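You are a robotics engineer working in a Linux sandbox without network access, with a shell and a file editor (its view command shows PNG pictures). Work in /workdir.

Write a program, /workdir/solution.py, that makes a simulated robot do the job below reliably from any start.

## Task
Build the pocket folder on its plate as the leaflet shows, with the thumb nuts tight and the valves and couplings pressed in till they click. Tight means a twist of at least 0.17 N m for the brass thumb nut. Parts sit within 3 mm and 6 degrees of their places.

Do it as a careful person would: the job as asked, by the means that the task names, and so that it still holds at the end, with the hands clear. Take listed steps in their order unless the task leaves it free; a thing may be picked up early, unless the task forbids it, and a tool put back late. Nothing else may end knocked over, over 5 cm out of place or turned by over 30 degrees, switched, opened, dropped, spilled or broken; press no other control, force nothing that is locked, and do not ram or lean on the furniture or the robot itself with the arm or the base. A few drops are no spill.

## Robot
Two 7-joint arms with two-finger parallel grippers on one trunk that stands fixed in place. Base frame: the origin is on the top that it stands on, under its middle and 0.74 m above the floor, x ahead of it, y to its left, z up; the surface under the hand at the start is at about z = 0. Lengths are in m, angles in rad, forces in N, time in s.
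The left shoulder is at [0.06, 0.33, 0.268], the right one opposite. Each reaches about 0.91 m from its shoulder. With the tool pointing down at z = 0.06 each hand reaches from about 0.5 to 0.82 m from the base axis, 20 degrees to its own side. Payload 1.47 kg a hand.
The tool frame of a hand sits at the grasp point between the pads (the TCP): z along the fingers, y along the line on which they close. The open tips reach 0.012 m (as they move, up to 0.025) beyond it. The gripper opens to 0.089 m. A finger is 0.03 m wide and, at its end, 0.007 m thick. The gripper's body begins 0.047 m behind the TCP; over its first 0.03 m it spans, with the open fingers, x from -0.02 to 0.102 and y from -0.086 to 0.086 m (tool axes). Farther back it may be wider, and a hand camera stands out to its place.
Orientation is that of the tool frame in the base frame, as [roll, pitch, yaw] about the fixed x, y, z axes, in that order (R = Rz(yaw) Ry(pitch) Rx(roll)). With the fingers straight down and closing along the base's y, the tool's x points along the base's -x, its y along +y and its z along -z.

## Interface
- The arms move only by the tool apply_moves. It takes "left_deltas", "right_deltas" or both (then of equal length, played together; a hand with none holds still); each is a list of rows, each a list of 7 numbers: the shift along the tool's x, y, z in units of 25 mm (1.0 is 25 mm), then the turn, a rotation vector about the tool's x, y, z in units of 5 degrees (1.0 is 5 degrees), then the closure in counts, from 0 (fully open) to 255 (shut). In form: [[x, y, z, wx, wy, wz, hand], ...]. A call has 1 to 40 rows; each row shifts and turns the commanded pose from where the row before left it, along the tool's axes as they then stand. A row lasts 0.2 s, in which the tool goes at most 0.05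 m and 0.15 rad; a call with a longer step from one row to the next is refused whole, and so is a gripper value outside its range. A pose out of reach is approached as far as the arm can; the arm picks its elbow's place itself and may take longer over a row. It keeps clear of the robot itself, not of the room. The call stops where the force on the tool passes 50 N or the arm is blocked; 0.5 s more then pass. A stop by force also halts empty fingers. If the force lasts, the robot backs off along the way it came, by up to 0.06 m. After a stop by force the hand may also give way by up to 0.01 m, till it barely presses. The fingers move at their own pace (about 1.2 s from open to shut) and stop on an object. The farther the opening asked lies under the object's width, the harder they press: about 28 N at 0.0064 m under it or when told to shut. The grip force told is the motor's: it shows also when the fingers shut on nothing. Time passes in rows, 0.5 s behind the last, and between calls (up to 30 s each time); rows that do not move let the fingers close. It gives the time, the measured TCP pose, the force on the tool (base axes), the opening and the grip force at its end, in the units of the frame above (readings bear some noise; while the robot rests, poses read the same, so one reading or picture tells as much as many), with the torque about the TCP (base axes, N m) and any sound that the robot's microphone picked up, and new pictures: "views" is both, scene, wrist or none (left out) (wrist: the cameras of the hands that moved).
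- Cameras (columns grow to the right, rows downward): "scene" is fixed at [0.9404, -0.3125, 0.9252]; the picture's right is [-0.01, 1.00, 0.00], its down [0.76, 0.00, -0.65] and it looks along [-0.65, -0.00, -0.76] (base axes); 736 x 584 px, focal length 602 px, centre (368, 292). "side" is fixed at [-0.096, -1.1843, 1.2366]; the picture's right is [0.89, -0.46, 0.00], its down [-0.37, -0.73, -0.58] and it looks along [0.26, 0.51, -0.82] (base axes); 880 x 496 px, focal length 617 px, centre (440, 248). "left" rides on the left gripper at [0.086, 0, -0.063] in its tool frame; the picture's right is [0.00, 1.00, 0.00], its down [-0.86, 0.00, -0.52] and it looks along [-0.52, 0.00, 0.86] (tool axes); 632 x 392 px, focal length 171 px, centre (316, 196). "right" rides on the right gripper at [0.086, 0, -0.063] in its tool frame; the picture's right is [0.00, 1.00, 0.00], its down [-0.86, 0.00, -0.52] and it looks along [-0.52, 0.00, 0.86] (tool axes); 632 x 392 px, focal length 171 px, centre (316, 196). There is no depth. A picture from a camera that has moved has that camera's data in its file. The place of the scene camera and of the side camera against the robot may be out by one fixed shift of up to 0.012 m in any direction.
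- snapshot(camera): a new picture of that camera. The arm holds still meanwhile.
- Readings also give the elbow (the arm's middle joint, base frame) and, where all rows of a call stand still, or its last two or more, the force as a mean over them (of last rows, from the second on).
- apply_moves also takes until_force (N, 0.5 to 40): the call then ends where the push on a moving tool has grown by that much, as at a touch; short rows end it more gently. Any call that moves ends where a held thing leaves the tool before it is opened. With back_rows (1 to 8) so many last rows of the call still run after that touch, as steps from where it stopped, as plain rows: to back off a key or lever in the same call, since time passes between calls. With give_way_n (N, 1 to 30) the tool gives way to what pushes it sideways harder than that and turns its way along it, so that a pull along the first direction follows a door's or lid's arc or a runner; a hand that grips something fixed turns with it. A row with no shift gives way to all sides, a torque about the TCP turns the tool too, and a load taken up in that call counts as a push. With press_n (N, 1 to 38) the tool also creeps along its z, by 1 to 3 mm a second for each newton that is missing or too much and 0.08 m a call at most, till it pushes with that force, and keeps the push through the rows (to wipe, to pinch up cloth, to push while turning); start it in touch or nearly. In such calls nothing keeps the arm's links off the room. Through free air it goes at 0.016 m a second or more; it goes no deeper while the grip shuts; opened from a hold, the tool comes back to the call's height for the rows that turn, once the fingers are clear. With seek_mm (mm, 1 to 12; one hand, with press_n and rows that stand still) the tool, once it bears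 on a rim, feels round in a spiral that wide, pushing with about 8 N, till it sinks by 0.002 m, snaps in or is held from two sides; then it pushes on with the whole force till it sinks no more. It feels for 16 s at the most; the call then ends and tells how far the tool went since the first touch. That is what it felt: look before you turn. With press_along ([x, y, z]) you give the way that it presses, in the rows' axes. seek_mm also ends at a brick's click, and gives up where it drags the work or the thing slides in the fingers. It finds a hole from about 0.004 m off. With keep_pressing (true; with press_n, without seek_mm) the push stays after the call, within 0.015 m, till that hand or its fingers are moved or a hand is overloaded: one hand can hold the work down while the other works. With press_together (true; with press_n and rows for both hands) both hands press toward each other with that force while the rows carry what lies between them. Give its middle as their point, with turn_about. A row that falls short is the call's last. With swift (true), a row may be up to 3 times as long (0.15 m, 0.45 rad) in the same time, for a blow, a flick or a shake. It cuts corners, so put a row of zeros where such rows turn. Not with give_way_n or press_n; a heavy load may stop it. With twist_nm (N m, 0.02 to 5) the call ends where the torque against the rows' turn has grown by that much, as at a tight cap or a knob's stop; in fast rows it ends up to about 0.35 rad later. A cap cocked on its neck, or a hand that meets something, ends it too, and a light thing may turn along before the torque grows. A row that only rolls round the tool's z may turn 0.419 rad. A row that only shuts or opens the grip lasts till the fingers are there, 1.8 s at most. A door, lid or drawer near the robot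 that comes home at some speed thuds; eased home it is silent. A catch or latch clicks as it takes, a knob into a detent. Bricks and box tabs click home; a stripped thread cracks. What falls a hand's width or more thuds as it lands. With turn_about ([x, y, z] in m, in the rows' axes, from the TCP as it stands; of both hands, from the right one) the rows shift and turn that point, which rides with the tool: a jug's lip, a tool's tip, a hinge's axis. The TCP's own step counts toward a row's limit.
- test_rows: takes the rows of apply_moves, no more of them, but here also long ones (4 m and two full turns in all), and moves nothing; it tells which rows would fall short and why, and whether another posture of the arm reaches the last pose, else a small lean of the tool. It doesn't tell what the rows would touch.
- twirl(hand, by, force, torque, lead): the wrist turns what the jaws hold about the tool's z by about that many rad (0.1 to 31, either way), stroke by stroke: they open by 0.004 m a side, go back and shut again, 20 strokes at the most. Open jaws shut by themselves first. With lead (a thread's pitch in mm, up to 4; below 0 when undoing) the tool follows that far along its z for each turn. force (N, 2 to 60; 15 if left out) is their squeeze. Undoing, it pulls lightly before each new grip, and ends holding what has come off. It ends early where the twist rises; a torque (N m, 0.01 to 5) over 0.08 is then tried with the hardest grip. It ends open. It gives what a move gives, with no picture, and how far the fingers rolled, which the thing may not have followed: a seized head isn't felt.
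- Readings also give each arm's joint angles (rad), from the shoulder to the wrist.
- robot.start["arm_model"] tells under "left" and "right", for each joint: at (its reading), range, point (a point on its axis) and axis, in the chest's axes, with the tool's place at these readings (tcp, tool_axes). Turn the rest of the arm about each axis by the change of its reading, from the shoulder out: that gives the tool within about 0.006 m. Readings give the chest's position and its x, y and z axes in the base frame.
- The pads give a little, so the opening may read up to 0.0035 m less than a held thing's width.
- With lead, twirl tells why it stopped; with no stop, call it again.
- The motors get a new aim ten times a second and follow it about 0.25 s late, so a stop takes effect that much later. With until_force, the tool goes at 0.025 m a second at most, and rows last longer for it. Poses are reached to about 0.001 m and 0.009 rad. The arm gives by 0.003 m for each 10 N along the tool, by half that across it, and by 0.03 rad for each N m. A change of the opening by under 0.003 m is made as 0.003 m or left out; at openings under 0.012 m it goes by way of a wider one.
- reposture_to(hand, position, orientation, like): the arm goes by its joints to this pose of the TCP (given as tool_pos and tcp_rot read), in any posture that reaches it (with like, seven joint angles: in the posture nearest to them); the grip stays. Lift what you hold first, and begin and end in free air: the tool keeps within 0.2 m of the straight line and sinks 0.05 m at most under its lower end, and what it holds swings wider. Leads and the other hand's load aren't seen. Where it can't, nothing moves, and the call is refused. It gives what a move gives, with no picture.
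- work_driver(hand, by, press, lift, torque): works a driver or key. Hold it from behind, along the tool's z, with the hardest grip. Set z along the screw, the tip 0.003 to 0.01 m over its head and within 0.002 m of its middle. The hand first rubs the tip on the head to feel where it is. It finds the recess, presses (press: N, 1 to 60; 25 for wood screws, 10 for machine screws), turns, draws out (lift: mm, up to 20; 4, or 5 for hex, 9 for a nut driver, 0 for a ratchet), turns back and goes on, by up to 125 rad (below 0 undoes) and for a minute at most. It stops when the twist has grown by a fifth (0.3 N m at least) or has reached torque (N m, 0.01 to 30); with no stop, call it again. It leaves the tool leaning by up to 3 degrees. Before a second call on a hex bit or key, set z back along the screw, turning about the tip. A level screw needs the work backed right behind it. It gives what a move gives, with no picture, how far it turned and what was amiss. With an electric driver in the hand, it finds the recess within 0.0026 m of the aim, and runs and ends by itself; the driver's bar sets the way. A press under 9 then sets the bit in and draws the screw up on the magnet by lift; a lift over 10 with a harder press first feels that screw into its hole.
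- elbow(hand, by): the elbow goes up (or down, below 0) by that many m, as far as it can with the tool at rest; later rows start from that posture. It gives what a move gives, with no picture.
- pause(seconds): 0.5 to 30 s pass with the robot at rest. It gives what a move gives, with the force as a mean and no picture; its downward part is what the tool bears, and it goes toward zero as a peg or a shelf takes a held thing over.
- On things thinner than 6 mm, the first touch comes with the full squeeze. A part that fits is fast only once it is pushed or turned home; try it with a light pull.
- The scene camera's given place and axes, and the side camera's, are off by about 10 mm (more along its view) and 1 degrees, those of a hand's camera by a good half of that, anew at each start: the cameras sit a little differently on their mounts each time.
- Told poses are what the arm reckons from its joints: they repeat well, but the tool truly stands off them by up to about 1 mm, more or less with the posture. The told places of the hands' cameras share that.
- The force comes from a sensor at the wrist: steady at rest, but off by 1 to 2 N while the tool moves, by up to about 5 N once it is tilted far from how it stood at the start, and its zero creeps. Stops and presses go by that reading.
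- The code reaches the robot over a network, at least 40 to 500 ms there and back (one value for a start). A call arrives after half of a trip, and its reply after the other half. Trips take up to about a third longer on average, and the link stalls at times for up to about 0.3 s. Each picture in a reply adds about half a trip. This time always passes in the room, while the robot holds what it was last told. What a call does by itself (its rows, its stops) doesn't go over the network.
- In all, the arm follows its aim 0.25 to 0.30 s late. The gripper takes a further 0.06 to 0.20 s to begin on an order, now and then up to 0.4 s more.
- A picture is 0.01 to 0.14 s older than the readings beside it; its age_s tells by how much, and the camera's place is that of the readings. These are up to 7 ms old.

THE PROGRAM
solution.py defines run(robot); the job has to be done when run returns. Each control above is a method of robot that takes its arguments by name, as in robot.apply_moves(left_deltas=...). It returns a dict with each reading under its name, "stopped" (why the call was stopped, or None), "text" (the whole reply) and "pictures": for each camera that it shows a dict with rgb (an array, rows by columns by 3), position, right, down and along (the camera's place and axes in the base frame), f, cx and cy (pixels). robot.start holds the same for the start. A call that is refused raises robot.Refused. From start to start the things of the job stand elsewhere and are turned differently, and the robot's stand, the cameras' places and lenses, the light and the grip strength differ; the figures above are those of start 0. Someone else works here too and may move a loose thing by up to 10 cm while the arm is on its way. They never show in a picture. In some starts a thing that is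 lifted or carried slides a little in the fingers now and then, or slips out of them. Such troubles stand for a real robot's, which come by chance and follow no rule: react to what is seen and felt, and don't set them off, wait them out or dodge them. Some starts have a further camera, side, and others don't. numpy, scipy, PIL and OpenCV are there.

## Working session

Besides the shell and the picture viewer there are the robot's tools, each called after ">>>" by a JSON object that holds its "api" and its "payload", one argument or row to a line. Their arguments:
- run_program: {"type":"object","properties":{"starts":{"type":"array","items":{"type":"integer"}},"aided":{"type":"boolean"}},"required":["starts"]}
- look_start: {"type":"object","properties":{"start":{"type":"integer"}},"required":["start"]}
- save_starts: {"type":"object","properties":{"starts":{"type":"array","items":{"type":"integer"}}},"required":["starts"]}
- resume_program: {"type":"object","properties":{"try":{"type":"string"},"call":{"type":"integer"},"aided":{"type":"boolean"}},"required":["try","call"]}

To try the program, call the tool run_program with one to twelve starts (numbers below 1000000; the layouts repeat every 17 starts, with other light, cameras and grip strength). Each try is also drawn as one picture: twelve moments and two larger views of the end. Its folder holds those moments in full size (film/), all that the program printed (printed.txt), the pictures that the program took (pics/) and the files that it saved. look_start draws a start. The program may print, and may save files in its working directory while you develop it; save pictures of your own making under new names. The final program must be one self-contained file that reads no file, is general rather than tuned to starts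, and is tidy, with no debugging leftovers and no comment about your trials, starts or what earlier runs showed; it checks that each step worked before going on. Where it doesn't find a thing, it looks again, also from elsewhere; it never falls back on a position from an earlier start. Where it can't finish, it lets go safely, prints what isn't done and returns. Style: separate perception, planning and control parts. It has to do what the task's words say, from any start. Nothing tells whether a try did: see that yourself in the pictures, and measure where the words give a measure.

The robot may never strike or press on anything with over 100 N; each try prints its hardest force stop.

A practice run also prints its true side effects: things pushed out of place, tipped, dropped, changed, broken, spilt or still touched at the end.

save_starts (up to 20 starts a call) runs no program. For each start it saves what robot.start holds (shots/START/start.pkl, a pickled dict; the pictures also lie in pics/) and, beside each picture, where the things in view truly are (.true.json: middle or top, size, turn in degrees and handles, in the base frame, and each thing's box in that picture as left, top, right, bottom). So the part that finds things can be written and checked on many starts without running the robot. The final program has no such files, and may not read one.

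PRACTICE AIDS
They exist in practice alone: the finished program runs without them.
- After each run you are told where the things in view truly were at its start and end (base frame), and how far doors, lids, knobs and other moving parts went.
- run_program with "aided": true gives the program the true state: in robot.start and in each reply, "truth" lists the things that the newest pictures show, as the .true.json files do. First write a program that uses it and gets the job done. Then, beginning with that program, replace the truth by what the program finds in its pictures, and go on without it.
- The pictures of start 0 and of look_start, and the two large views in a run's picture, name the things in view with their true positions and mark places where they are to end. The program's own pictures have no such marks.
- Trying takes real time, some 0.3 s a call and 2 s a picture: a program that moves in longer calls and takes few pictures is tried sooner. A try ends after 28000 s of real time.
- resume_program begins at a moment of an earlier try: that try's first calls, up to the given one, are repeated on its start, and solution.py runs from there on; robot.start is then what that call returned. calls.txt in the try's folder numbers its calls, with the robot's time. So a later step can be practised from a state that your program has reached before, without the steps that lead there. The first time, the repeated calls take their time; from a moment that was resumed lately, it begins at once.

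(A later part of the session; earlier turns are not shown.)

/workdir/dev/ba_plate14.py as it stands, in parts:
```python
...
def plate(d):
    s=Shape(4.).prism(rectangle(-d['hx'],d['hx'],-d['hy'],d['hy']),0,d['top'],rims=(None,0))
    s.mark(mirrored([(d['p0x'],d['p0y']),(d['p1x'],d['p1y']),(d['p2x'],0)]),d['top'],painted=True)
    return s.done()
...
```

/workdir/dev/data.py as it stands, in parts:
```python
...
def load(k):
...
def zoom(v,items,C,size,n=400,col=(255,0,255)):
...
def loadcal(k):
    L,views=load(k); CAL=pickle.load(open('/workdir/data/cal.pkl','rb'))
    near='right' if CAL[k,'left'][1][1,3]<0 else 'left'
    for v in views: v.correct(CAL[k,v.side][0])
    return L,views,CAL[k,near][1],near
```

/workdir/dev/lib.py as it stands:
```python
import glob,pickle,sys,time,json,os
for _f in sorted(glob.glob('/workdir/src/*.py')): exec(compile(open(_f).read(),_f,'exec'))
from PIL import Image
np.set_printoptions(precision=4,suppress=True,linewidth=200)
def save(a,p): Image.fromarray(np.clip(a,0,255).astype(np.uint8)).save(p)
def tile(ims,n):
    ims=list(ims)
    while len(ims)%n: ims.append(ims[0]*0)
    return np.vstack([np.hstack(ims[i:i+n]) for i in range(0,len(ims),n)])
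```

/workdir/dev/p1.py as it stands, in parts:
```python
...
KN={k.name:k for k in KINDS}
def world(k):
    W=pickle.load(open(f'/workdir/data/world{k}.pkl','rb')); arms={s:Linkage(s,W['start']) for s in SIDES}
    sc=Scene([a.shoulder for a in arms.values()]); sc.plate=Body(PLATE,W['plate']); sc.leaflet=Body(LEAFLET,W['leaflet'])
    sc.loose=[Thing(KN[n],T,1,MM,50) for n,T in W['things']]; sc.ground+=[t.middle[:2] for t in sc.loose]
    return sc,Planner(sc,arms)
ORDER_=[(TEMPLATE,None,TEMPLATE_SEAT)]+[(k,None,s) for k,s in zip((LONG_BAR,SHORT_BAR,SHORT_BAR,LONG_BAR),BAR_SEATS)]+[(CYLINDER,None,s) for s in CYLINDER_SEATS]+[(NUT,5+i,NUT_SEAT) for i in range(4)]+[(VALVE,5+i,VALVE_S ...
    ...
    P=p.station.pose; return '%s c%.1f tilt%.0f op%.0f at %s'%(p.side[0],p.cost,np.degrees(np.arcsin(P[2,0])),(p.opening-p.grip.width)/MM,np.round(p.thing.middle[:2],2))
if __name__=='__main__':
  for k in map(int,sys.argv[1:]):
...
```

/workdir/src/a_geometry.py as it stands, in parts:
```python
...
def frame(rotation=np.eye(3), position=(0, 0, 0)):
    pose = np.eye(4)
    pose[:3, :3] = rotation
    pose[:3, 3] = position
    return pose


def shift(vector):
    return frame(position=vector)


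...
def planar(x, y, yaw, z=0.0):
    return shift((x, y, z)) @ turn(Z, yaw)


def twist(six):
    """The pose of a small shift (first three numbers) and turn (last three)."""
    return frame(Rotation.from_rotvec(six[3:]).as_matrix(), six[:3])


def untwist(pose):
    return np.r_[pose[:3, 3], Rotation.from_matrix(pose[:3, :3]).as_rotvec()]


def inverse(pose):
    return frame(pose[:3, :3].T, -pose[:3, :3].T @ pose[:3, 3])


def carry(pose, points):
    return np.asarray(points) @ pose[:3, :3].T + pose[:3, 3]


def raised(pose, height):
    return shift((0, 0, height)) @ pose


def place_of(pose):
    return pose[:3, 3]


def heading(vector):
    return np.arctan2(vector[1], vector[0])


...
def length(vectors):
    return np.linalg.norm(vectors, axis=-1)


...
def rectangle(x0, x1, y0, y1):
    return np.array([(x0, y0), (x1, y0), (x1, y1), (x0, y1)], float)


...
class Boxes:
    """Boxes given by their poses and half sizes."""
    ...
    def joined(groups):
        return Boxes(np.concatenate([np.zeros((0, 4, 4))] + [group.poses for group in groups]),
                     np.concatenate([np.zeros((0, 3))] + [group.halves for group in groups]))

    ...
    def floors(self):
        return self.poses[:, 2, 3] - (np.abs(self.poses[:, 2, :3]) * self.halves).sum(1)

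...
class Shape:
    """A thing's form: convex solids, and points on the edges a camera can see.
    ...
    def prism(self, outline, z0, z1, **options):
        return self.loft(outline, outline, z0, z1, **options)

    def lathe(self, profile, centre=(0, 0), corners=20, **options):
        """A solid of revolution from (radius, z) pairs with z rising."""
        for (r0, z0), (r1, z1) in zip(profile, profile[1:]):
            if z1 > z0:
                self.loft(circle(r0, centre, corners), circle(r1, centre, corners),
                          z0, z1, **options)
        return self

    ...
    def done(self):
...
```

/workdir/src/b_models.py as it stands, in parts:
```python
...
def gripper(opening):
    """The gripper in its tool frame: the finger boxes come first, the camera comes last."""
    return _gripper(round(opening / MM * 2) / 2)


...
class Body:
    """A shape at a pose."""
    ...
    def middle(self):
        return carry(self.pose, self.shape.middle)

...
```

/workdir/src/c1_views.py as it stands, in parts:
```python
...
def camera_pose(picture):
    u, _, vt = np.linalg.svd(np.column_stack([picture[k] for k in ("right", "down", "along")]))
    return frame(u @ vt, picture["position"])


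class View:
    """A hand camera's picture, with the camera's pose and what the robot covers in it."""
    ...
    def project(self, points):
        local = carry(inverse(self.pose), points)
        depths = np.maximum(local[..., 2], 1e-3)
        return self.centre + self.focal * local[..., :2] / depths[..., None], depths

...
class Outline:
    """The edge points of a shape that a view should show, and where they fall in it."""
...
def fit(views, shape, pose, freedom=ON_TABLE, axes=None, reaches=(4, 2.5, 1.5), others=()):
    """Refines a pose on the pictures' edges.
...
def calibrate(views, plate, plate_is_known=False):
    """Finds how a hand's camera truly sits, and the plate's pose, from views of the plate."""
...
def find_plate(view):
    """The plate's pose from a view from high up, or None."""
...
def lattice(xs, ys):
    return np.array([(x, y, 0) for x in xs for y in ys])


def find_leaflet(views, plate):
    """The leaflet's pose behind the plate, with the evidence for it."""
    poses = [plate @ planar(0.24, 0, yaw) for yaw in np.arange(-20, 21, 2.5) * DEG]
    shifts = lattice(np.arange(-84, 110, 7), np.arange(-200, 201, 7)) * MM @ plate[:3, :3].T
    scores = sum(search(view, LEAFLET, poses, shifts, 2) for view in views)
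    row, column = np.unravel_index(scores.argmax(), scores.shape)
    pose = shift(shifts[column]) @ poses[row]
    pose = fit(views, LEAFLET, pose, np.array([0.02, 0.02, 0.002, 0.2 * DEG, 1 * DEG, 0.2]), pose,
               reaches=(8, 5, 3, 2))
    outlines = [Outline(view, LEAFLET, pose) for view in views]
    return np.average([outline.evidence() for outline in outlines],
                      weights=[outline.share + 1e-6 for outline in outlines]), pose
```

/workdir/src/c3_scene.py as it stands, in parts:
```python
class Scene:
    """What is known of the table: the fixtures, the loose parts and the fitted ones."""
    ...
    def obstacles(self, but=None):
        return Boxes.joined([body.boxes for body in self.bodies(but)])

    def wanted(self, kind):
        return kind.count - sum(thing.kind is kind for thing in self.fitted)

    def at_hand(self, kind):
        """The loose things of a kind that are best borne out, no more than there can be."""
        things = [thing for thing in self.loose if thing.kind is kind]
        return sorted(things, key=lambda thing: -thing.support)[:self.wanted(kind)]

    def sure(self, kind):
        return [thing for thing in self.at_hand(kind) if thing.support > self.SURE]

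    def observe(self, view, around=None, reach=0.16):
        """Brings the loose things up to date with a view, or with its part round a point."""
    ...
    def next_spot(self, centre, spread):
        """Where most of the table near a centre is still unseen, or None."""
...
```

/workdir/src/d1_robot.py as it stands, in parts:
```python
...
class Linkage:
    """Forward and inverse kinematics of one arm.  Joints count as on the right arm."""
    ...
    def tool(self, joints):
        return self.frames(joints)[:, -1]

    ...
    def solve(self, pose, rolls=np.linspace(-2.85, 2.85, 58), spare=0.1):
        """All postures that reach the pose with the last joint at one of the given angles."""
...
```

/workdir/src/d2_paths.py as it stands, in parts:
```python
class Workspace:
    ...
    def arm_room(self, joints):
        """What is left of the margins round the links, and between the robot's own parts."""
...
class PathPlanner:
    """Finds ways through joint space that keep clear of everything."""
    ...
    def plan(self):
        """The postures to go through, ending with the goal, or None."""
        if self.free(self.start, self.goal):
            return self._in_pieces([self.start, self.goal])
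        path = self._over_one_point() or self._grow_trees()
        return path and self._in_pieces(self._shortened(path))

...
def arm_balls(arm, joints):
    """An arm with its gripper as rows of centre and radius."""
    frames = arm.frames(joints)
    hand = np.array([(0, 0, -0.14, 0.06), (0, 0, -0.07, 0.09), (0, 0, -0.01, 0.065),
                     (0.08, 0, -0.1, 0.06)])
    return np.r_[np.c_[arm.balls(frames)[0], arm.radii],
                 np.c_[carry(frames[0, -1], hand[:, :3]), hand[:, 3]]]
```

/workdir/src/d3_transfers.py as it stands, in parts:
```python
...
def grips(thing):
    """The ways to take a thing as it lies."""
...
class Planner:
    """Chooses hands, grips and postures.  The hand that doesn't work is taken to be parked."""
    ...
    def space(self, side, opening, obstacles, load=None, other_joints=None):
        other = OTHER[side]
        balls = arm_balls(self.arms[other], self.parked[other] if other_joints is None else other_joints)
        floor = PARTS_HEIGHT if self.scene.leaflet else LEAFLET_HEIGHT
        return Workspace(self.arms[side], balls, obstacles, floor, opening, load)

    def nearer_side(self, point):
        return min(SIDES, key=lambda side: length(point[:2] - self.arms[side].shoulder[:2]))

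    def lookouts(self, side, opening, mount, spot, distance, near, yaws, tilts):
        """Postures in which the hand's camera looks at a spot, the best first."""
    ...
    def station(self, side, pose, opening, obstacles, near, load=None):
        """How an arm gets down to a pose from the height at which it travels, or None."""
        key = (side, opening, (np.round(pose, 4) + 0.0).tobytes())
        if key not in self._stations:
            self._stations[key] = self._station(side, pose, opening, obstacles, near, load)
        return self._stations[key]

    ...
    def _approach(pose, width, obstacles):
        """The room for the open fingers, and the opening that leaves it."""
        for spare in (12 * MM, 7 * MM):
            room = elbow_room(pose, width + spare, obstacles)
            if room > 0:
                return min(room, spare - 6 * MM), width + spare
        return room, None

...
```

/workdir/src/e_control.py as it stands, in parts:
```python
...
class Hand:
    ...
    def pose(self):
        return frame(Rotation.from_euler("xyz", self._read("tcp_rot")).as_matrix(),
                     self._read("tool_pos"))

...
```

```bash
cd /workdir; ls src dev; cat > dev/p2.py <<'E'
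exec(open('/workdir/dev/p1.py').read().split("if __name__")[0])
import collections
k=int(sys.argv[1]); name=sys.argv[2]; xy=np.array(list(map(float,sys.argv[3:5])))
sc,pl=world(k)
order=[q for q,_,_ in ORDER_]; kind=KN[name]
th=min([t for t in sc.loose if t.kind is kind],key=lambda t:length(t.middle[:2]-xy))
sc.loose=[t for t in sc.loose if t is th or t.kind is RACK or order.index(t.kind)>order.index(kind)]
print(k,name,th.middle,'yaw',heading(th.pose[:3,0] if kind not in PLUGS else th.pose[:3,2])/DEG,'plate',place_of(sc.plate.pose))
ob=sc.obstacles(but=th); C=collections.Counter(); best={}
for g in grips(th):
    P=th.pose@g.tool; room,op=pl._approach(P,g.width,ob)
    if room<=0: C['geom']+=1; continue
    for side in SIDES:
        sp=pl.space(side,op,ob); J=sp.arm.solve(P)
        if not len(J): C[side+' ik']+=1; continue
        r=sp.arm_room(J).max(); best[side]=max(best.get(side,(-1,)),(round(r,4),round(np.degrees(np.arcsin(P[2,0]))),round(heading(P[:3,0])/DEG)))
        if r<=0: C[side+' room']+=1; continue
        pl._stations.clear(); C[side+(' ok' if pl.station(side,P,op,ob,pl.parked[side]) else ' station')]+=1
print('  ',dict(C),best)
E
export OMP_NUM_THREADS=1
python3 dev/p2.py 19 "thumb nut" 0.051 -0.067; python3 dev/p2.py 20 "thumb nut" 0.081 0.025; python3 dev/p2.py 22 "long bar" 0.092 -0.042; python3 dev/p2.py 24 valve 0.023 -0.386;python3 dev/p2.py 25 "thumb nut" 0.15 0.298; python3 dev/p2.py 26 cylinder 0.118 0.035; python3 dev/p2.py 26 valve 0.296 -0.099; python3 dev/p2.py 27 valve 0.374 -0.096; python3 dev/p2.py 29 cylinder 0.096 0.001; python3 dev/p2.py 33 cylinder 0.097 0.052; python3 dev/p2.py 33 valve 0.501 -0.154
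python3 - <<'E'
import pickle,numpy as np
TR=pickle.load(open('/workdir/data/truth.pkl','rb'))
for k in TR:
    for t in TR[k]:
        c=np.array(t['centre'][:2]); d=[np.linalg.norm(c-p) for p in ((0,0),(0.06,0.33),(0.06,-0.33))]
        if min(d)<0.13: print(k,t['name'],c,np.round(d,3))
E
```

```text
dev:
__pycache__
ba_parts.py
ba_parts2.py
ba_pins.py
ba_plate.pkl
ba_plate.py
ba_plate14.pkl
ba_plate14.py
base.py
carve.py
core.py
crops.py
data.py
ex.py
lib.py
look.py
mont.py
p1.py
poses_left.pkl
poses_right.pkl
show.py
t1.py
t2.py
t3.py
t4.py
t5.py
t6.py
v.py

src:
a_geometry.py
b_models.py
c1_views.py
c2_things.py
c3_scene.py
d1_robot.py
d2_paths.py
d3_transfers.py
e_control.py
19 thumb nut [ 0.0511 -0.0667  0.007 ] yaw -13.350209679939171 plate [0.3715 0.1942 0.    ]
   {'left room': 86, 'right room': 86, 'left station': 4, 'right station': 4, 'geom': 6} {'left': (np.float64(0.0047), 58, 137), 'right': (np.float64(0.0047), 58, 137)}
20 thumb nut [0.0807 0.0255 0.007 ] yaw 10.860596828174094 plate [0.325  0.1998 0.    ]
   {'left room': 92, 'right room': 92, 'geom': 4} {'left': (np.float64(-0.0041), 58, 161), 'right': (np.float64(-0.0041), 58, 161)}
22 long bar [ 0.0915 -0.0419  0.0134] yaw 101.80780624712071 plate [ 0.3251 -0.3002  0.    ]
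   {'left room': 138, 'right room': 138, 'left station': 22, 'right station': 22} {'left': (np.float64(0.019), 58, -168), 'right': (np.float64(0.019), 58, -168)}
24 valve [ 0.0233 -0.3859  0.007 ] yaw -25.17901699252833 plate [ 0.3248  0.299  -0.    ]
   {'geom': 96} {}
25 thumb nut [0.1504 0.2979 0.007 ] yaw -3.872162774179095 plate [ 0.3244  0.2001 -0.    ]
   {'left room': 11, 'right room': 13, 'geom': 81, 'right ik': 1, 'left ik': 3, 'left station': 1, 'right ok': 1} {'left': (np.float64(0.0119), -30, -4), 'right': (np.float64(0.0119), -30, -4)}
26 cylinder [0.118  0.0351 0.015 ] yaw -57.8628216464514 plate [0.325  0.0995 0.    ]
   {'left room': 67, 'right room': 67, 'left station': 3, 'right station': 3, 'geom': 10} {'left': (np.float64(0.004), 58, -58), 'right': (np.float64(0.004), 58, -58)}
26 valve [ 0.2958 -0.0986  0.007 ] yaw -20.203895514937884 plate [0.325  0.0995 0.    ]
   {'geom': 96} {}
27 valve [ 0.3741 -0.0962  0.007 ] yaw 175.9350672520868 plate [ 0.2757  0.1001 -0.    ]
   {'geom': 96} {}
29 cylinder [0.0961 0.001  0.0149] yaw -81.31650429404662 plate [0.3249 0.3005 0.    ]
   {'left room': 78, 'right room': 80, 'left ik': 2} {'left': (np.float64(-0.0077), 58, 99), 'right': (np.float64(-0.0077), 58, 99)}
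33 cylinder [0.0969 0.0523 0.015 ] yaw 121.92370494616686 plate [ 0.3251  0.1504 -0.    ]
   {'left room': 77, 'right room': 77, 'geom': 2, 'left station': 1, 'right station': 1} {'left': (np.float64(0.0083), 58, 122), 'right': (np.float64(0.0083), 58, 122)}
33 valve [ 0.5012 -0.1545  0.007 ] yaw -136.98364962123836 plate [ 0.3251  0.1504 -0.    ]
   {'geom': 96} {}
17 short folding bar [0.119 0.012] [0.12  0.323 0.347]
17 brass thumb nut [ 0.113 -0.406] [0.421 0.738 0.093]
18 short folding bar [ 0.108 -0.221] [0.246 0.553 0.119]
19 air cylinder [0.179 0.319] [0.366 0.12  0.66 ]
19 brass thumb nut [ 0.051 -0.067] [0.084 0.397 0.263]
19 brass thumb nut [ 0.117 -0.034] [0.122 0.368 0.301]
19 throttle valve [-0.037 -0.105] [0.111 0.446 0.245]
19 brass thumb nut [0.098 0.251] [0.269 0.088 0.582]
20 short folding bar [0.003 0.432] [0.432 0.117 0.764]
20 brass thumb nut [0.086 0.028] [0.09  0.303 0.359]
22 long folding bar [ 0.091 -0.041] [0.1   0.372 0.291]
22 short folding bar [0.102 0.078] [0.128 0.255 0.41 ]
22 brass thumb nut [ 0.086 -0.418] [0.427 0.748 0.092]
23 brass thumb nut [0.124 0.015] [0.125 0.321 0.351]
24 throttle valve [0.075 0.072] [0.104 0.258 0.402]
25 brass thumb nut [0.155 0.292] [0.331 0.102 0.629]
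26 air cylinder [0.118 0.035] [0.123 0.301 0.37 ]
26 short folding bar [0.13  0.231] [0.265 0.121 0.565]
28 air cylinder [0.118 0.217] [0.247 0.127 0.55 ]
28 short folding bar [0.148 0.384] [0.412 0.103 0.719]
28 air cylinder [0.076 0.085] [0.114 0.246 0.415]
29 air cylinder [0.096 0.   ] [0.096 0.332 0.332]
29 brass thumb nut [0.106 0.24 ] [0.262 0.101 0.572]
30 throttle valve [ 0.116 -0.22 ] [0.249 0.553 0.123]
31 brass thumb nut [0.133 0.251] [0.284 0.108 0.586]
31 brass thumb nut [ 0.124 -0.229] [0.26  0.563 0.12 ]
32 air cylinder [0.08  0.089] [0.12  0.242 0.419]
32 air cylinder [ 0.104 -0.057] [0.119 0.389 0.277]
33 air cylinder [ 0.02  -0.115] [0.117 0.447 0.219]
33 air cylinder [0.097 0.054] [0.111 0.278 0.386]
```

```bash
cd /workdir; cat > dev/t7.py <<'E'
exec(open('/workdir/dev/data.py').read())
ims=[]
C=np.array([0,0,0.07])
for k in (19,20,22,29,33,24):
    L,views,P,near=loadcal(k)
    vs=[v for v in views if v.side==near and (v.project(C)[0]>40).all() and (v.project(C)[0]<v.size-40).all()]
    vs.sort(key=lambda v:length(v.eye-C))
    for v in vs[:1]:
        print(k,v.eye); ims.append(zoom(v,[],C,0.3,450))
save(tile(ims,3),'pics/a.png')
E
OMP_NUM_THREADS=1 python3 dev/t7.py
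```

```text
19 [0.1343 0.1258 0.2457]
20 [0.1278 0.1344 0.2521]
22 [ 0.1309 -0.1342  0.2456]
29 [0.1338 0.131  0.247 ]
33 [0.1247 0.1282 0.248 ]
24 [0.1329 0.1289 0.2544]
```

View /workdir/pics/a.png

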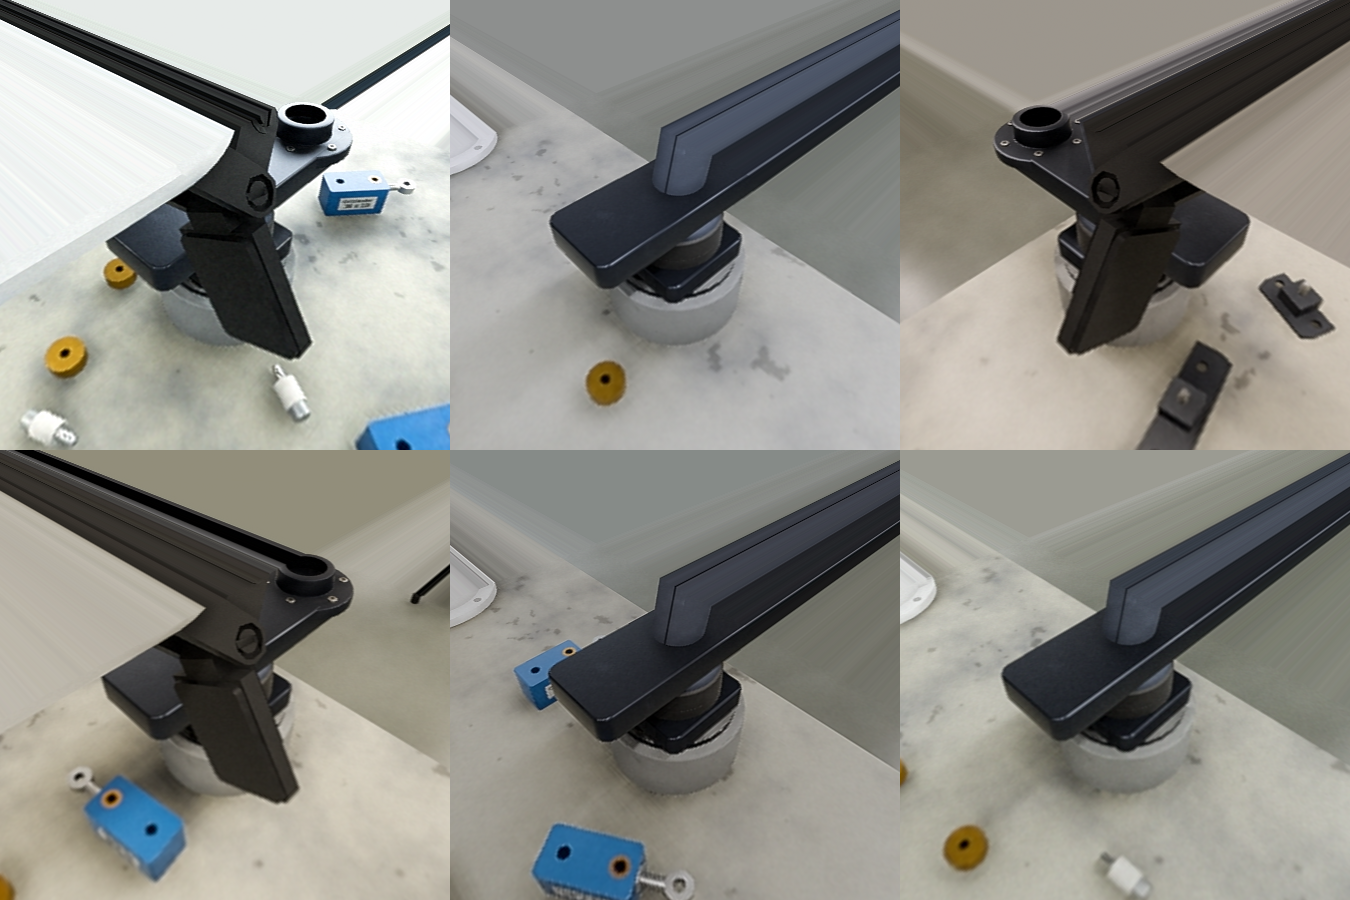

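```bash
cd /workdir; cat > dev/t7.py <<'E'
exec(open('/workdir/dev/data.py').read())
def mast(r=45,h=30,x1=62,w=19,z0=90,z1=110,s=30,sz=45):
    sh=Shape(3).lathe([(r,0),(r,h)],corners=32).prism(rectangle(-s,s,-s,s),h,sz).prism(rectangle(-90,x1,-w,w),z0,z1)
    return sh.done()
M=mast(*map(float,sys.argv[1:]))
ims=[];C=np.array([0,0,0.06]); allv=[]
for k in (20,29,33,24,22,17):
    L,views,P,near=loadcal(k)
    allv+=[v for v in views if v.side==near and (v.project(C)[0]>25).all() and (v.project(C)[0]<v.size-25).all() and not v._fingers[tuple(v.project(C)[0].astype(int)[::-1])] and length(v.eye-C)<0.55]
allv.sort(key=lambda v:length(v.eye-C)); keep=[]
for v in allv:
    if all(length(v.eye-o.eye)>0.06 for o in keep): keep.append(v)
for v in keep[:6]:
    print(v.eye); v._robot_depth=v._robot_depth*0+9; ims.append(zoom(v,[(M,np.eye(4))],C,0.24,450))
save(tile(ims,3),'pics/a.png')
E
OMP_NUM_THREADS=1 python3 dev/t7.py
```

```text
[0.1247 0.1282 0.248 ]
```

View /workdir/pics/a.png

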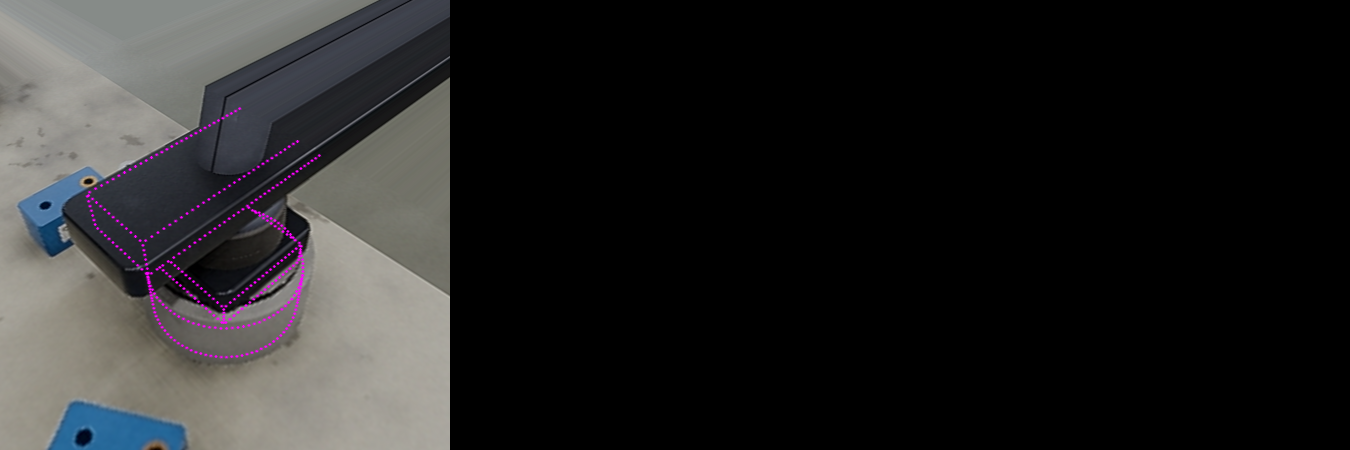

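```bash
cd /workdir; mv src/e_control.py src/e1_hand.py; cat > src/e1_hand.py <<'E'


# =============================================================================
# Control
# =============================================================================

class Setback(Exception):
    """A step didn't work; the message tells how."""


class Slip(Setback):
    """The held thing has left the fingers."""


class Hand:
    """One arm with its gripper and camera.  Both hands share the newest readings."""

    ROW_SHIFT, ROW_TURN = 0.025, 5 * DEG
    GIVE = 0.3 * MM

    def __init__(self, robot, side, readings):
        self.robot, self.side, self.readings = robot, side, readings
        self.arm = Linkage(side, robot.start)
        self.mount = inverse(self.pose) @ camera_pose(robot.start["pictures"][side])
        self.correction = np.eye(4)
        self.aim, self.asked = self.pose, self.opening
        self.held, self.held_width = None, 0.0

    def _read(self, name):
        return np.array(self.readings[f"{self.side}_{name}"])

    @property
    def pose(self):
        return frame(Rotation.from_euler("xyz", self._read("tcp_rot")).as_matrix(),
                     self._read("tool_pos"))

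    @property
    def joints(self):
        return self._read("joint angles") * self.arm.signs

    @property
    def opening(self):
        return float(self._read("grip_width"))

    @property
    def force(self):
        return self._read("contact_force")

    def _note(self, reply, goal=None):
        """Keeps the readings, and the commanded pose as far as it is known."""
        self.readings.update(reply)
        off = np.full(6, np.inf) if goal is None else untwist(inverse(goal) @ self.pose)
        slack = 1.5 * MM + 1.5 * self.GIVE * max(length(self.force) - 2, 0)
        reached = length(off[:3]) < slack and length(off[3:]) < 10 * slack
        self.aim = goal if reached and not reply["stopped"] else self.pose
        if self.held and self.opening < self.held_width - 4.5 * MM:
            name, self.held = self.held.kind.name, None
            raise Slip(f"the {name} slipped out of the fingers")
        return reply

    def _rows(self, goal, step):
        away = place_of(goal) - place_of(self.aim)
        turning = untwist(inverse(self.aim) @ goal)[3:]
        count = int(np.clip(np.ceil(max(length(away) / step, length(turning) / 0.1)), 1, 38))
        rows, pose = [], self.aim
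        for _ in range(count):
            six = np.r_[away @ pose[:3, :3], turning] / count
            rows.append(np.r_[six[:3] / self.ROW_SHIFT, six[3:] / self.ROW_TURN])
            pose = pose @ twist(six)
        return rows

    def _play(self, rows, goal, **options):
        closure = np.clip(255 * (1 - self.asked / FULL_OPENING), 0, 255)
        rows = [np.r_[row, closure].tolist() for row in rows]
        return self._note(self.robot.apply_moves(**{f"{self.side}_deltas": rows}, **options), goal)

    def move(self, goal, step=0.025, **options):
        """Goes straight to a pose and comes to rest there."""
        return self._play(self._rows(goal, step) + [np.zeros(6)] * 2, goal, **options)

    def reach(self, goal, step=0.025, **options):
        """Like move, through free air: not to get there is a setback."""
        for _ in range(2):
            stopped = self.move(goal, step, **options)["stopped"]
            if stopped:
                raise Setback(f"the {self.side} hand met something on its way")
            if self.aim is goal:
                return
        raise Setback(f"the {self.side} hand fell short of its goal")

    def set_opening(self, opening):
        if abs(opening - self.asked) > MM:
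            self.asked = opening
            self._play([np.zeros(6)], self.aim)

    def let_go(self):
        self.held = None
        self.set_opening(max(self.held_width + RELEASE, self.opening))

    def go_by_joints(self, joints):
        goal = self.arm.tool(joints)[0]
        return self._note(self.robot.reposture_to(
            hand=self.side, position=place_of(goal).tolist(),
            orientation=Rotation.from_matrix(goal[:3, :3]).as_euler("xyz").tolist(),
            like=(joints * self.arm.signs).tolist()), goal)

    def feel_for_hole(self, force, radius):
        """Searches in a spiral while pressing down, then takes the pressure off again."""
        reply = self._play([np.zeros(6)] * 3, None, press_n=force, seek_mm=radius / MM,
                           press_along=(-self.pose[2, :3]).tolist())
        self.aim = raised(self.pose, -self.GIVE * self.force[2])
        self.move(self.pose)
        return reply

    def twirl(self, angle, torque, lead):
        """Turns the held or enclosed nut clockwise; tells whether it has come up tight."""
        self.held = None
        reply = self._note(self.robot.twirl(hand=self.side, by=angle, force=15, torque=torque,
                                            lead=lead / MM))
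        self.asked = self.opening
        return "rose to the torque" in (reply["stopped"] or "")

    def picture(self):
        reply = self.robot.snapshot(camera=self.side)
        return reply["pictures"][self.side]
E
cat > src/e2_rig.py <<'E'


class Rig:
    """Both arms among the things: travels, looks, and keeps the scene up to date."""

    ALL_YAWS = np.arange(0, 360, 30) * DEG
    LOOKING_TILTS = np.array([31, 10, 50]) * DEG

    def __init__(self, robot):
        self.robot, readings = robot, dict(robot.start)
        self.hands = {side: Hand(robot, side, readings) for side in SIDES}
        self.scene = Scene([hand.arm.shoulder for hand in self.hands.values()])
        self.planner = Planner(self.scene, {side: hand.arm for side, hand in self.hands.items()})

    @property
    def postures(self):
        return {side: hand.joints for side, hand in self.hands.items()}

    def travel(self, hand, goals):
        """Goes by the joints to the first of the postures to which a way is found."""
        space = self.planner.space(hand.side, hand.opening, self.scene.obstacles(),
                                   hand.held and hand.held.boxes, self.postures[OTHER[hand.side]])
        for index, goal in enumerate(goals[:5]):
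            for _ in range(3):
                path = PathPlanner(space, hand.joints, goal).plan()
                try:
                    if not path:
                        break
                    if self._follow(hand, path):
                        return index
                except self.robot.Refused:
                    break
        raise Setback(f"the {hand.side} arm found no way")

    @staticmethod
    def _follow(hand, path):
        for joints in path:
            if hand.go_by_joints(joints)["stopped"]:
                raise Setback(f"the {hand.side} arm was stopped on its way")
            if np.abs(hand.joints - joints).max() > 0.3:
                return False
        return True

    def lift(self, hand, height=TRAVEL_HEIGHT):
        """Rises straight up till the gripper and its load are so high over the table."""
        boxes = Boxes.joined([gripper(hand.opening).boxes] + ([hand.held.boxes] if hand.held else []))
        missing = height - boxes.at(hand.pose).floors().min()
        if missing > 5 * MM:
            hand.move(raised(hand.aim, missing))

    def park(self, hand):
        parked = self.planner.parked[hand.side]
        if np.abs(hand.joints - parked).max() > 0.3:
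            self.travel(hand, [parked])

    def use(self, side):
        """Gives a hand, with the other one out of its way."""
        self.park(self.hands[OTHER[side]])
        return self.hands[side]

    def view(self, hand):
        other = self.hands[OTHER[hand.side]]
        own = arm_balls(hand.arm, hand.joints)[np.flatnonzero(BALL_LINK < 5)]
        balls = np.vstack([MAST_BALLS, own, arm_balls(other.arm, other.joints)])
        return View(hand.picture(), hand.pose, hand.opening, balls, hand.correction)

    def look(self, side, spot, distance, yaws=ALL_YAWS, tilts=LOOKING_TILTS):
        """A view of a spot from about that far, or None where the arm can't get there."""
        hand = self.hands[side]
        goals = self.planner.lookouts(side, hand.opening, hand.mount, np.asarray(spot, float),
                                      distance, hand.joints, yaws, tilts)
        try:
            if goals:
                self.travel(self.use(side), goals)
                hand.move(hand.aim)
                return self.view(hand)
        except Setback as setback:
            print(f"no view: {setback}")
        return None

    def look_at(self, spot, distance):
        """A view of a spot with whichever hand can take it, or None."""
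        side = self.planner.nearer_side(spot)
        for side, more in itertools.product((side, OTHER[side]), (0, 0.06)):
            view = self.look(side, spot, distance + more)
            if view:
                return view
        return None

    def find_fixtures(self):
        """Finds the plate and the leaflet from high up, and calibrates both cameras on the plate."""
        for hand in self.hands.values():
            self.lift(hand, 0.36)
        plate, view = self._locate_plate()
        side = self.planner.nearer_side(place_of(plate))
        leaflet = self._locate_leaflet(side, plate, view)
        self.scene.plate = Body(PLATE, plate)
        self.scene.leaflet = Body(LEAFLET, leaflet @ shift((-0.02, 0, 0)))
        views = self._calibrate(side, plate_is_known=False)
        leaflet = self.scene.plate.pose @ inverse(plate) @ leaflet
        self.scene.leaflet.pose = refine_leaflet(views, leaflet)
        views += self._calibrate(OTHER[side], plate_is_known=True)
        for view in views:
            self.scene.observe(view)

    def _locate_plate(self):
        ahead = np.array([0, -30, 30, -60, 60]) * DEG
        for x, y in ((0.38, 0.15), (0.38, -0.15), (0.33, 0.42), (0.33, -0.42), (0.5, 0), (0.25, 0)):
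            view = self.look("left" if y >= 0 else "right", (x, y, 0), 0.48, ahead)
            evidence, plate = find_plate(view) if view else (0, None)
            if evidence > 0.6:
                return plate, view
        raise Setback("the plate was not found")

    def _locate_leaflet(self, side, plate, view):
        ahead = heading(plate[:3, 0]) + np.array([0, -30, 30, -60, 60]) * DEG
        for x, y in ((0.08, 0), (0.08, 0.1), (0.08, -0.1), (0, 0)):
            evidence, leaflet = find_leaflet([view], plate) if view else (0, None)
            if evidence > 0.7 and Outline(view, LEAFLET, leaflet).share > 0.6:
                return leaflet
            view = self.look(side, carry(plate, (x, y, 0)), 0.48, ahead)
        raise Setback("the leaflet was not found")

    def _calibrate(self, side, plate_is_known):
        hand, plate, views = self.hands[side], self.scene.plate, []
        first = heading(hand.pose[:3, 0])
        for k, (distance, tilt) in enumerate(((0.27, 31), (0.2, 5), (0.25, 31), (0.19, 15), (0.24, 40),
                                              (0.3, 20), (0.22, 20), (0.26, 5))):
            yaws = first + (72 * k + 36 * (k > 4) + np.array([0, -20, 20])) * DEG
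            view = self.look(side, plate.middle, distance, yaws, np.array([tilt, 20]) * DEG)
            views += [view] if view else []
            if len(views) >= 4 and k >= 4:
                hand.correction, pose = calibrate(views, plate.pose, plate_is_known)
                if np.mean([Outline(view, PLATE, pose).evidence() for view in views]) > 0.6:
                    plate.pose = plate.pose if plate_is_known else pose
                    return views
        raise Setback(f"the {side} camera could not be calibrated on the plate")

    def search(self, kinds, centre, spread=0.45, height=0.24):
        """Looks over the unseen table round a centre till all things of the kinds are found."""
        scene, inspected = self.scene, []
        for _ in range(25):
            lacking = [kind for kind in kinds if len(scene.sure(kind)) < scene.wanted(kind)]
            if not lacking:
                return True
            doubtful = [thing for kind in lacking for thing in scene.at_hand(kind)
                        if thing not in scene.sure(kind) + inspected]
            complete = all(len(scene.at_hand(kind)) == scene.wanted(kind) for kind in lacking)
            spot = None if doubtful and complete else scene.next_spot(centre, spread)
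            if spot is not None:
                view = self.look_at(spot, height)
            elif doubtful:
                inspected.append(doubtful[0])
                view = self.look_at(doubtful[0].middle, 0.17)
            else:
                break
            if view:
                scene.observe(view)
        return False
E
python3 - <<'E'
p='/workdir/src/c1_views.py'; s=open(p).read()
a=s.index('def find_leaflet')
s=s[:a]+'''def refine_leaflet(views, pose):
    freedom = np.array([0.02, 0.02, 0.002, 0.2 * DEG, 1 * DEG, 0.2])
    return fit(views, LEAFLET, pose, freedom, pose, reaches=(8, 5, 3, 2))


def find_leaflet(views, plate):
    """The leaflet's pose behind the plate, with the evidence for it."""
    poses = [plate @ planar(0.24, 0, yaw) for yaw in np.arange(-20, 21, 2.5) * DEG]
    shifts = lattice(np.arange(-84, 110, 7), np.arange(-200, 201, 7)) * MM @ plate[:3, :3].T
    scores = sum(search(view, LEAFLET, poses, shifts, 2) for view in views)
    row, column = np.unravel_index(scores.argmax(), scores.shape)
    pose = refine_leaflet(views, shift(shifts[column]) @ poses[row])
    outlines = [Outline(view, LEAFLET, pose) for view in views]
    return np.average([outline.evidence() for outline in outlines],
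                      weights=[outline.share + 1e-6 for outline in outlines]), pose
'''
open(p,'w').write(s)
E
cat > dev/hooks.py <<'E'
# development only: logs calls and views
exec(open('/workdir/dev/lib.py').read())
import traceback,inspect
LOG=dict(views=[],marks=[]); CALLS=[int(os.environ.get('CALL0',0))]; T0=time.time()
def who():
    names=[f.function for f in inspect.stack()[2:9] if f.filename.startswith('/workdir/src') and not f.function.startswith(('_play','_note','<','move','_follow','go_by'))]
    return '<'.join(names[:3])
class Proxy:
    def __init__(s,r): s._r=r; s.start=r.start; s.Refused=r.Refused
    def __getattr__(s,n):
        f=getattr(s._r,n)
        def g(**k):
            CALLS[0]+=1
            try: o=f(**k)
            except s.Refused as e: print(CALLS[0],'REFUSED',n,who(),e); raise
            side=k.get('hand') or k.get('camera') or ('left' if 'left_deltas' in k else 'right')
            if 'truth' in o and o['truth']: LOG['truth']=o['truth']
            if n=='test_rows': return o
            if n=='snapshot': print(CALLS[0],'snap',side,who()); return o
            extra=[l for l in o['text'].split('\n') if not l.startswith(('left_','right_','chest','clock')) and 'joints allow' not in l]
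            print('%d %.0fs %s %s %s'%(CALLS[0],o['clock'],side[0],n[:5],who()),np.round(np.array(o[side+'_tool_pos'])*1000,1),'F',o[side+'_contact_force'],'w',o[side+'_grip_width'],*[e[:110] for e in extra])
            return o
        return g
_view=Rig.view; _init=View.__init__
def init(s,picture,tool,opening,balls,correction):
    _init(s,picture,tool,opening,balls,correction); s.raw=dict(call=CALLS[0],picture=picture,tool=tool,opening=opening,balls=balls)
View.__init__=init
def view(s,hand):
    v=_view(s,hand); v.raw.update(side=hand.side,tag=who(),held=hand.held and (hand.held.kind.name,hand.held.pose.copy()),state=state(s)); LOG['views'].append(v.raw); return v
Rig.view=view
def state(rig):
    sc=rig.scene; return dict(plate=sc.plate and sc.plate.pose,leaflet=sc.leaflet and sc.leaflet.pose,loose=[(t.kind.name,t.pose,t.evidence,t.pixel,t.support) for t in sc.loose],fitted=[(t.kind.name,t.pose) for t in sc.fitted],corr={k:h.correction for k,h in rig.hands.items()},ground=np.array(sc.ground))
RIGS=[]; _rinit=Rig.__init__
def rinit(s,robot): _rinit(s,robot); RIGS.append(s)
Rig.__init__=rinit
def dump(robot):
    LOG['start']={k:v for k,v in robot.start.items() if k!='pictures'}; LOG['end']=state(RIGS[-1]); LOG['mount']={k:h.mount for k,h in RIGS[-1].hands.items()}
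    pickle.dump(LOG,open('log.pkl','wb')); print('cpu %.0f real %.0f views %d'%(time.process_time(),time.time()-T0,len(LOG['views'])))
def logged(job):
    def run(robot):
        try: job(Proxy(robot))
        except Exception: traceback.print_exc(file=sys.stdout)
        finally: dump(robot)
    return run
E
cat > solution.py <<'E'
exec(open('/workdir/dev/hooks.py').read())
def job(robot):
    rig=Rig(robot); rig.find_fixtures(); sc=rig.scene
    print('found all',rig.search(KINDS,sc.plate.middle))
    for k in KINDS: print(k.name,[(np.round(t.middle[:2],3).tolist(),round(t.support)) for t in sc.loose if t.kind is k])
    for side,yaws in (('left',(0,60,120,200)),('right',(-60,-120,160))):
        for y in yaws: rig.look(side,(0.01,0,0.06),0.26,np.array([y,y-20,y+20])*DEG,np.array([-10,-25])*DEG)
run=logged(job)
E
```

```text
(no output)
```

>>> {"api": "run_program", "payload": {
  "starts": [20]
}}

```text
start 20: the program ran to its end; ended at 438 s after 212 calls; force stops 0; side effects: none; picture: runs/016_start20/film.png
truly, at the start (base frame, m): pocket template middle [0.564, 0.542, 0.013], turned 70.0 degrees; long folding bar middle [0.029, 0.591, 0.014], turned -89.0 degrees; air cylinder middle [0.207, -0.118, 0.015], turned -65.0 degrees; short folding bar middle [0.225, 0.597, 0.014], turned -107.0 degrees; air cylinder middle [0.253, -0.289, 0.015], turned -13.0 degrees; short folding bar middle [0.003, 0.432, 0.014], turned -132.0 degrees; air cylinder middle [0.403, -0.308, 0.015], turned 141.0 degrees; long folding bar middle [0.384, 0.512, 0.014], turned -20.0 degrees; air cylinder middle [0.568, -0.088, 0.015], turned 95.0 degrees; air manifold middle [0.328, 0.692, 0.011], turned -161.0 degrees; brass thumb nut middle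 [0.196, -0.236, 0.007], turned 167.0 degrees; throttle valve middle [0.354, -0.213, 0.007], turned -57.0 degrees; brass thumb nut middle [0.183, -0.041, 0.007], turned -113.0 degrees; throttle valve middle [0.439, -0.015, 0.007], turned -6.0 degrees; brass thumb nut middle [0.086, 0.028, 0.007], turned 16.0 degrees; throttle valve middle [0.297, -0.204, 0.007], turned 145.0 degrees
truly, at the end (base frame, m): pocket template middle [0.564, 0.542, 0.013], turned 70.0 degrees; long folding bar middle [0.029, 0.591, 0.014], turned -89.0 degrees; air cylinder middle [0.207, -0.118, 0.015], turned -65.0 degrees; short folding bar middle [0.225, 0.597, 0.014], turned -107.0 degrees; air cylinder middle [0.253, -0.289, 0.015], turned -13.0 degrees; short folding bar middle [0.003, 0.432, 0.014], turned -132.0 degrees; air cylinder middle [0.403, -0.308, 0.015], turned 141.0 degrees; long folding bar middle [0.384, 0.512, 0.014], turned -20.0 degrees; air cylinder middle [0.568, -0.088, 0.015], turned 95.0 degrees; air manifold middle [0.328, 0.692, 0.011], turned -161.0 degrees; brass thumb nut middle [0.196, -0.236, 0.007], turned 167.0 degrees; throttle valve middle [0.354, -0.213, 0.007], turned -57.0 degrees; brass thumb nut middle [0.183, -0.041, 0.007], turned -113.0 degrees; throttle valve middle [0.439, -0.015, 0.007], turned -6.0 degrees; brass thumb nut middle [0.086, 0.028, 0.007], turned 16.0 degrees; throttle valve middle [0.297, -0.204, 0.007], turned 145.0 degrees
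repos travel<look [-199.   313.8 1039.1] F [0.1, 0.1, -1.1] w 0.0888
180 380s l repos travel<look [  40.5   59.2 1001.9] F [0.2, -0.3, -0.5] w 0.0888
181 382s l repos travel<look [391.1  87.9 887. ] F [0.2, -0.3, -0.2] w 0.0888
182 384s l repos travel<look [589.2 391.2 714.5] F [0.2, 0.2, -0.9] w 0.0888
183 386s l repos travel<look [514.3 -58.2 280.2] F [0.1, -0.2, -0.4] w 0.0888
184 388s l repos travel<look [ 281.7 -125.6  124.5] F [-0.1, 0.1, -0.7] w 0.0888
185 391s l repos travel<look [ 39.9 -98.4 140.8] F [0.0, 0.3, -1.5] w 0.0888
186 392s l repos travel<look [-74.5 -70.6 185. ] F [-0.4, 0.3, -1.1] w 0.0888
187 393s l apply look [-74.5 -70.5 184.7] F [0.0, -0.1, -1.0] w 0.0888
188 snap left picture<view<look
189 396s l repos travel<park<use [ 140.4 -137.9  237.2] F [-0.1, -0.1, -0.6] w 0.0888
190 398s l repos travel<park<use [423.1  88.5 185.3] F [-0.4, 0.0, -0.8] w 0.0888
191 400s l repos travel<park<use [460.3 414.7 193.5] F [0.3, -0.1, -0.9] w 0.0888
192 403s l repos travel<park<use [ 50.5 700.1 380. ] F [-0.3, -0.2, -0.9] w 0.0888
193 406s r repos travel<look [ 381.8 -310.5  309. ] F [0.1, -0.3, -0.4] w 0.0888
194 409s r repos travel<look [ 67.2 -48.2 208.2] F [0.2, -0.2, 0.0] w 0.0888
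195 410s r apply look [ 67.2 -48.2 208.2] F [0.4, -0.2, -0.1] w 0.0888
196 snap right picture<view<look
197 414s r repos travel<look [ 13.4 -43.8 672.6] F [1.4, -0.1, -0.7] w 0.0888
198 416s r repos travel<look [  66.6 -491.   945.4] F [0.6, -0.7, -1.3] w 0.0888
199 418s r repos travel<look [-175.7 -139.6  679.6] F [1.0, -1.4, -0.3] w 0.0888
200 420s r repos travel<look [-239.8 -331.5  310.7] F [-0.4, -0.6, -0.1] w 0.0888
201 422s r repos travel<look [  20.1 -134.   156.3] F [-0.2, 0.2, -0.5] w 0.0888
202 424s r repos travel<look [ -3.1 -72.4 209.4] F [0.6, -0.2, -0.2] w 0.0888
203 426s r apply look [ -2.8 -73.3 208.4] F [0.4, -0.2, -0.3] w 0.0888
204 snap right picture<view<look
205 428s r repos travel<look [ 199.9 -136.8  196.1] F [-0.3, -0.2, -0.5] w 0.0888
206 430s r repos travel<look [329.6  89.5 378. ] F [0.1, 0.4, -0.3] w 0.0888
207 432s r repos travel<look [677.4 -82.4 709.5] F [0.7, 0.6, -1.4] w 0.0888
208 434s r repos travel<look [ -1.8 301.9 709. ] F [1.6, 0.4, -1.2] w 0.0888
209 436s r repos travel<look [-173.5  148.7  340.9] F [0.6, -0.8, 0.0] w 0.0888
210 437s r repos travel<look [-74.3  70.  183.8] F [0.0, -0.1, 0.1] w 0.0888
211 438s r apply look [-74.4  70.4 184.2] F [0.2, -0.1, 0.0] w 0.0888
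212 snap right picture<view<look
cpu 67 real 378 views 40
```

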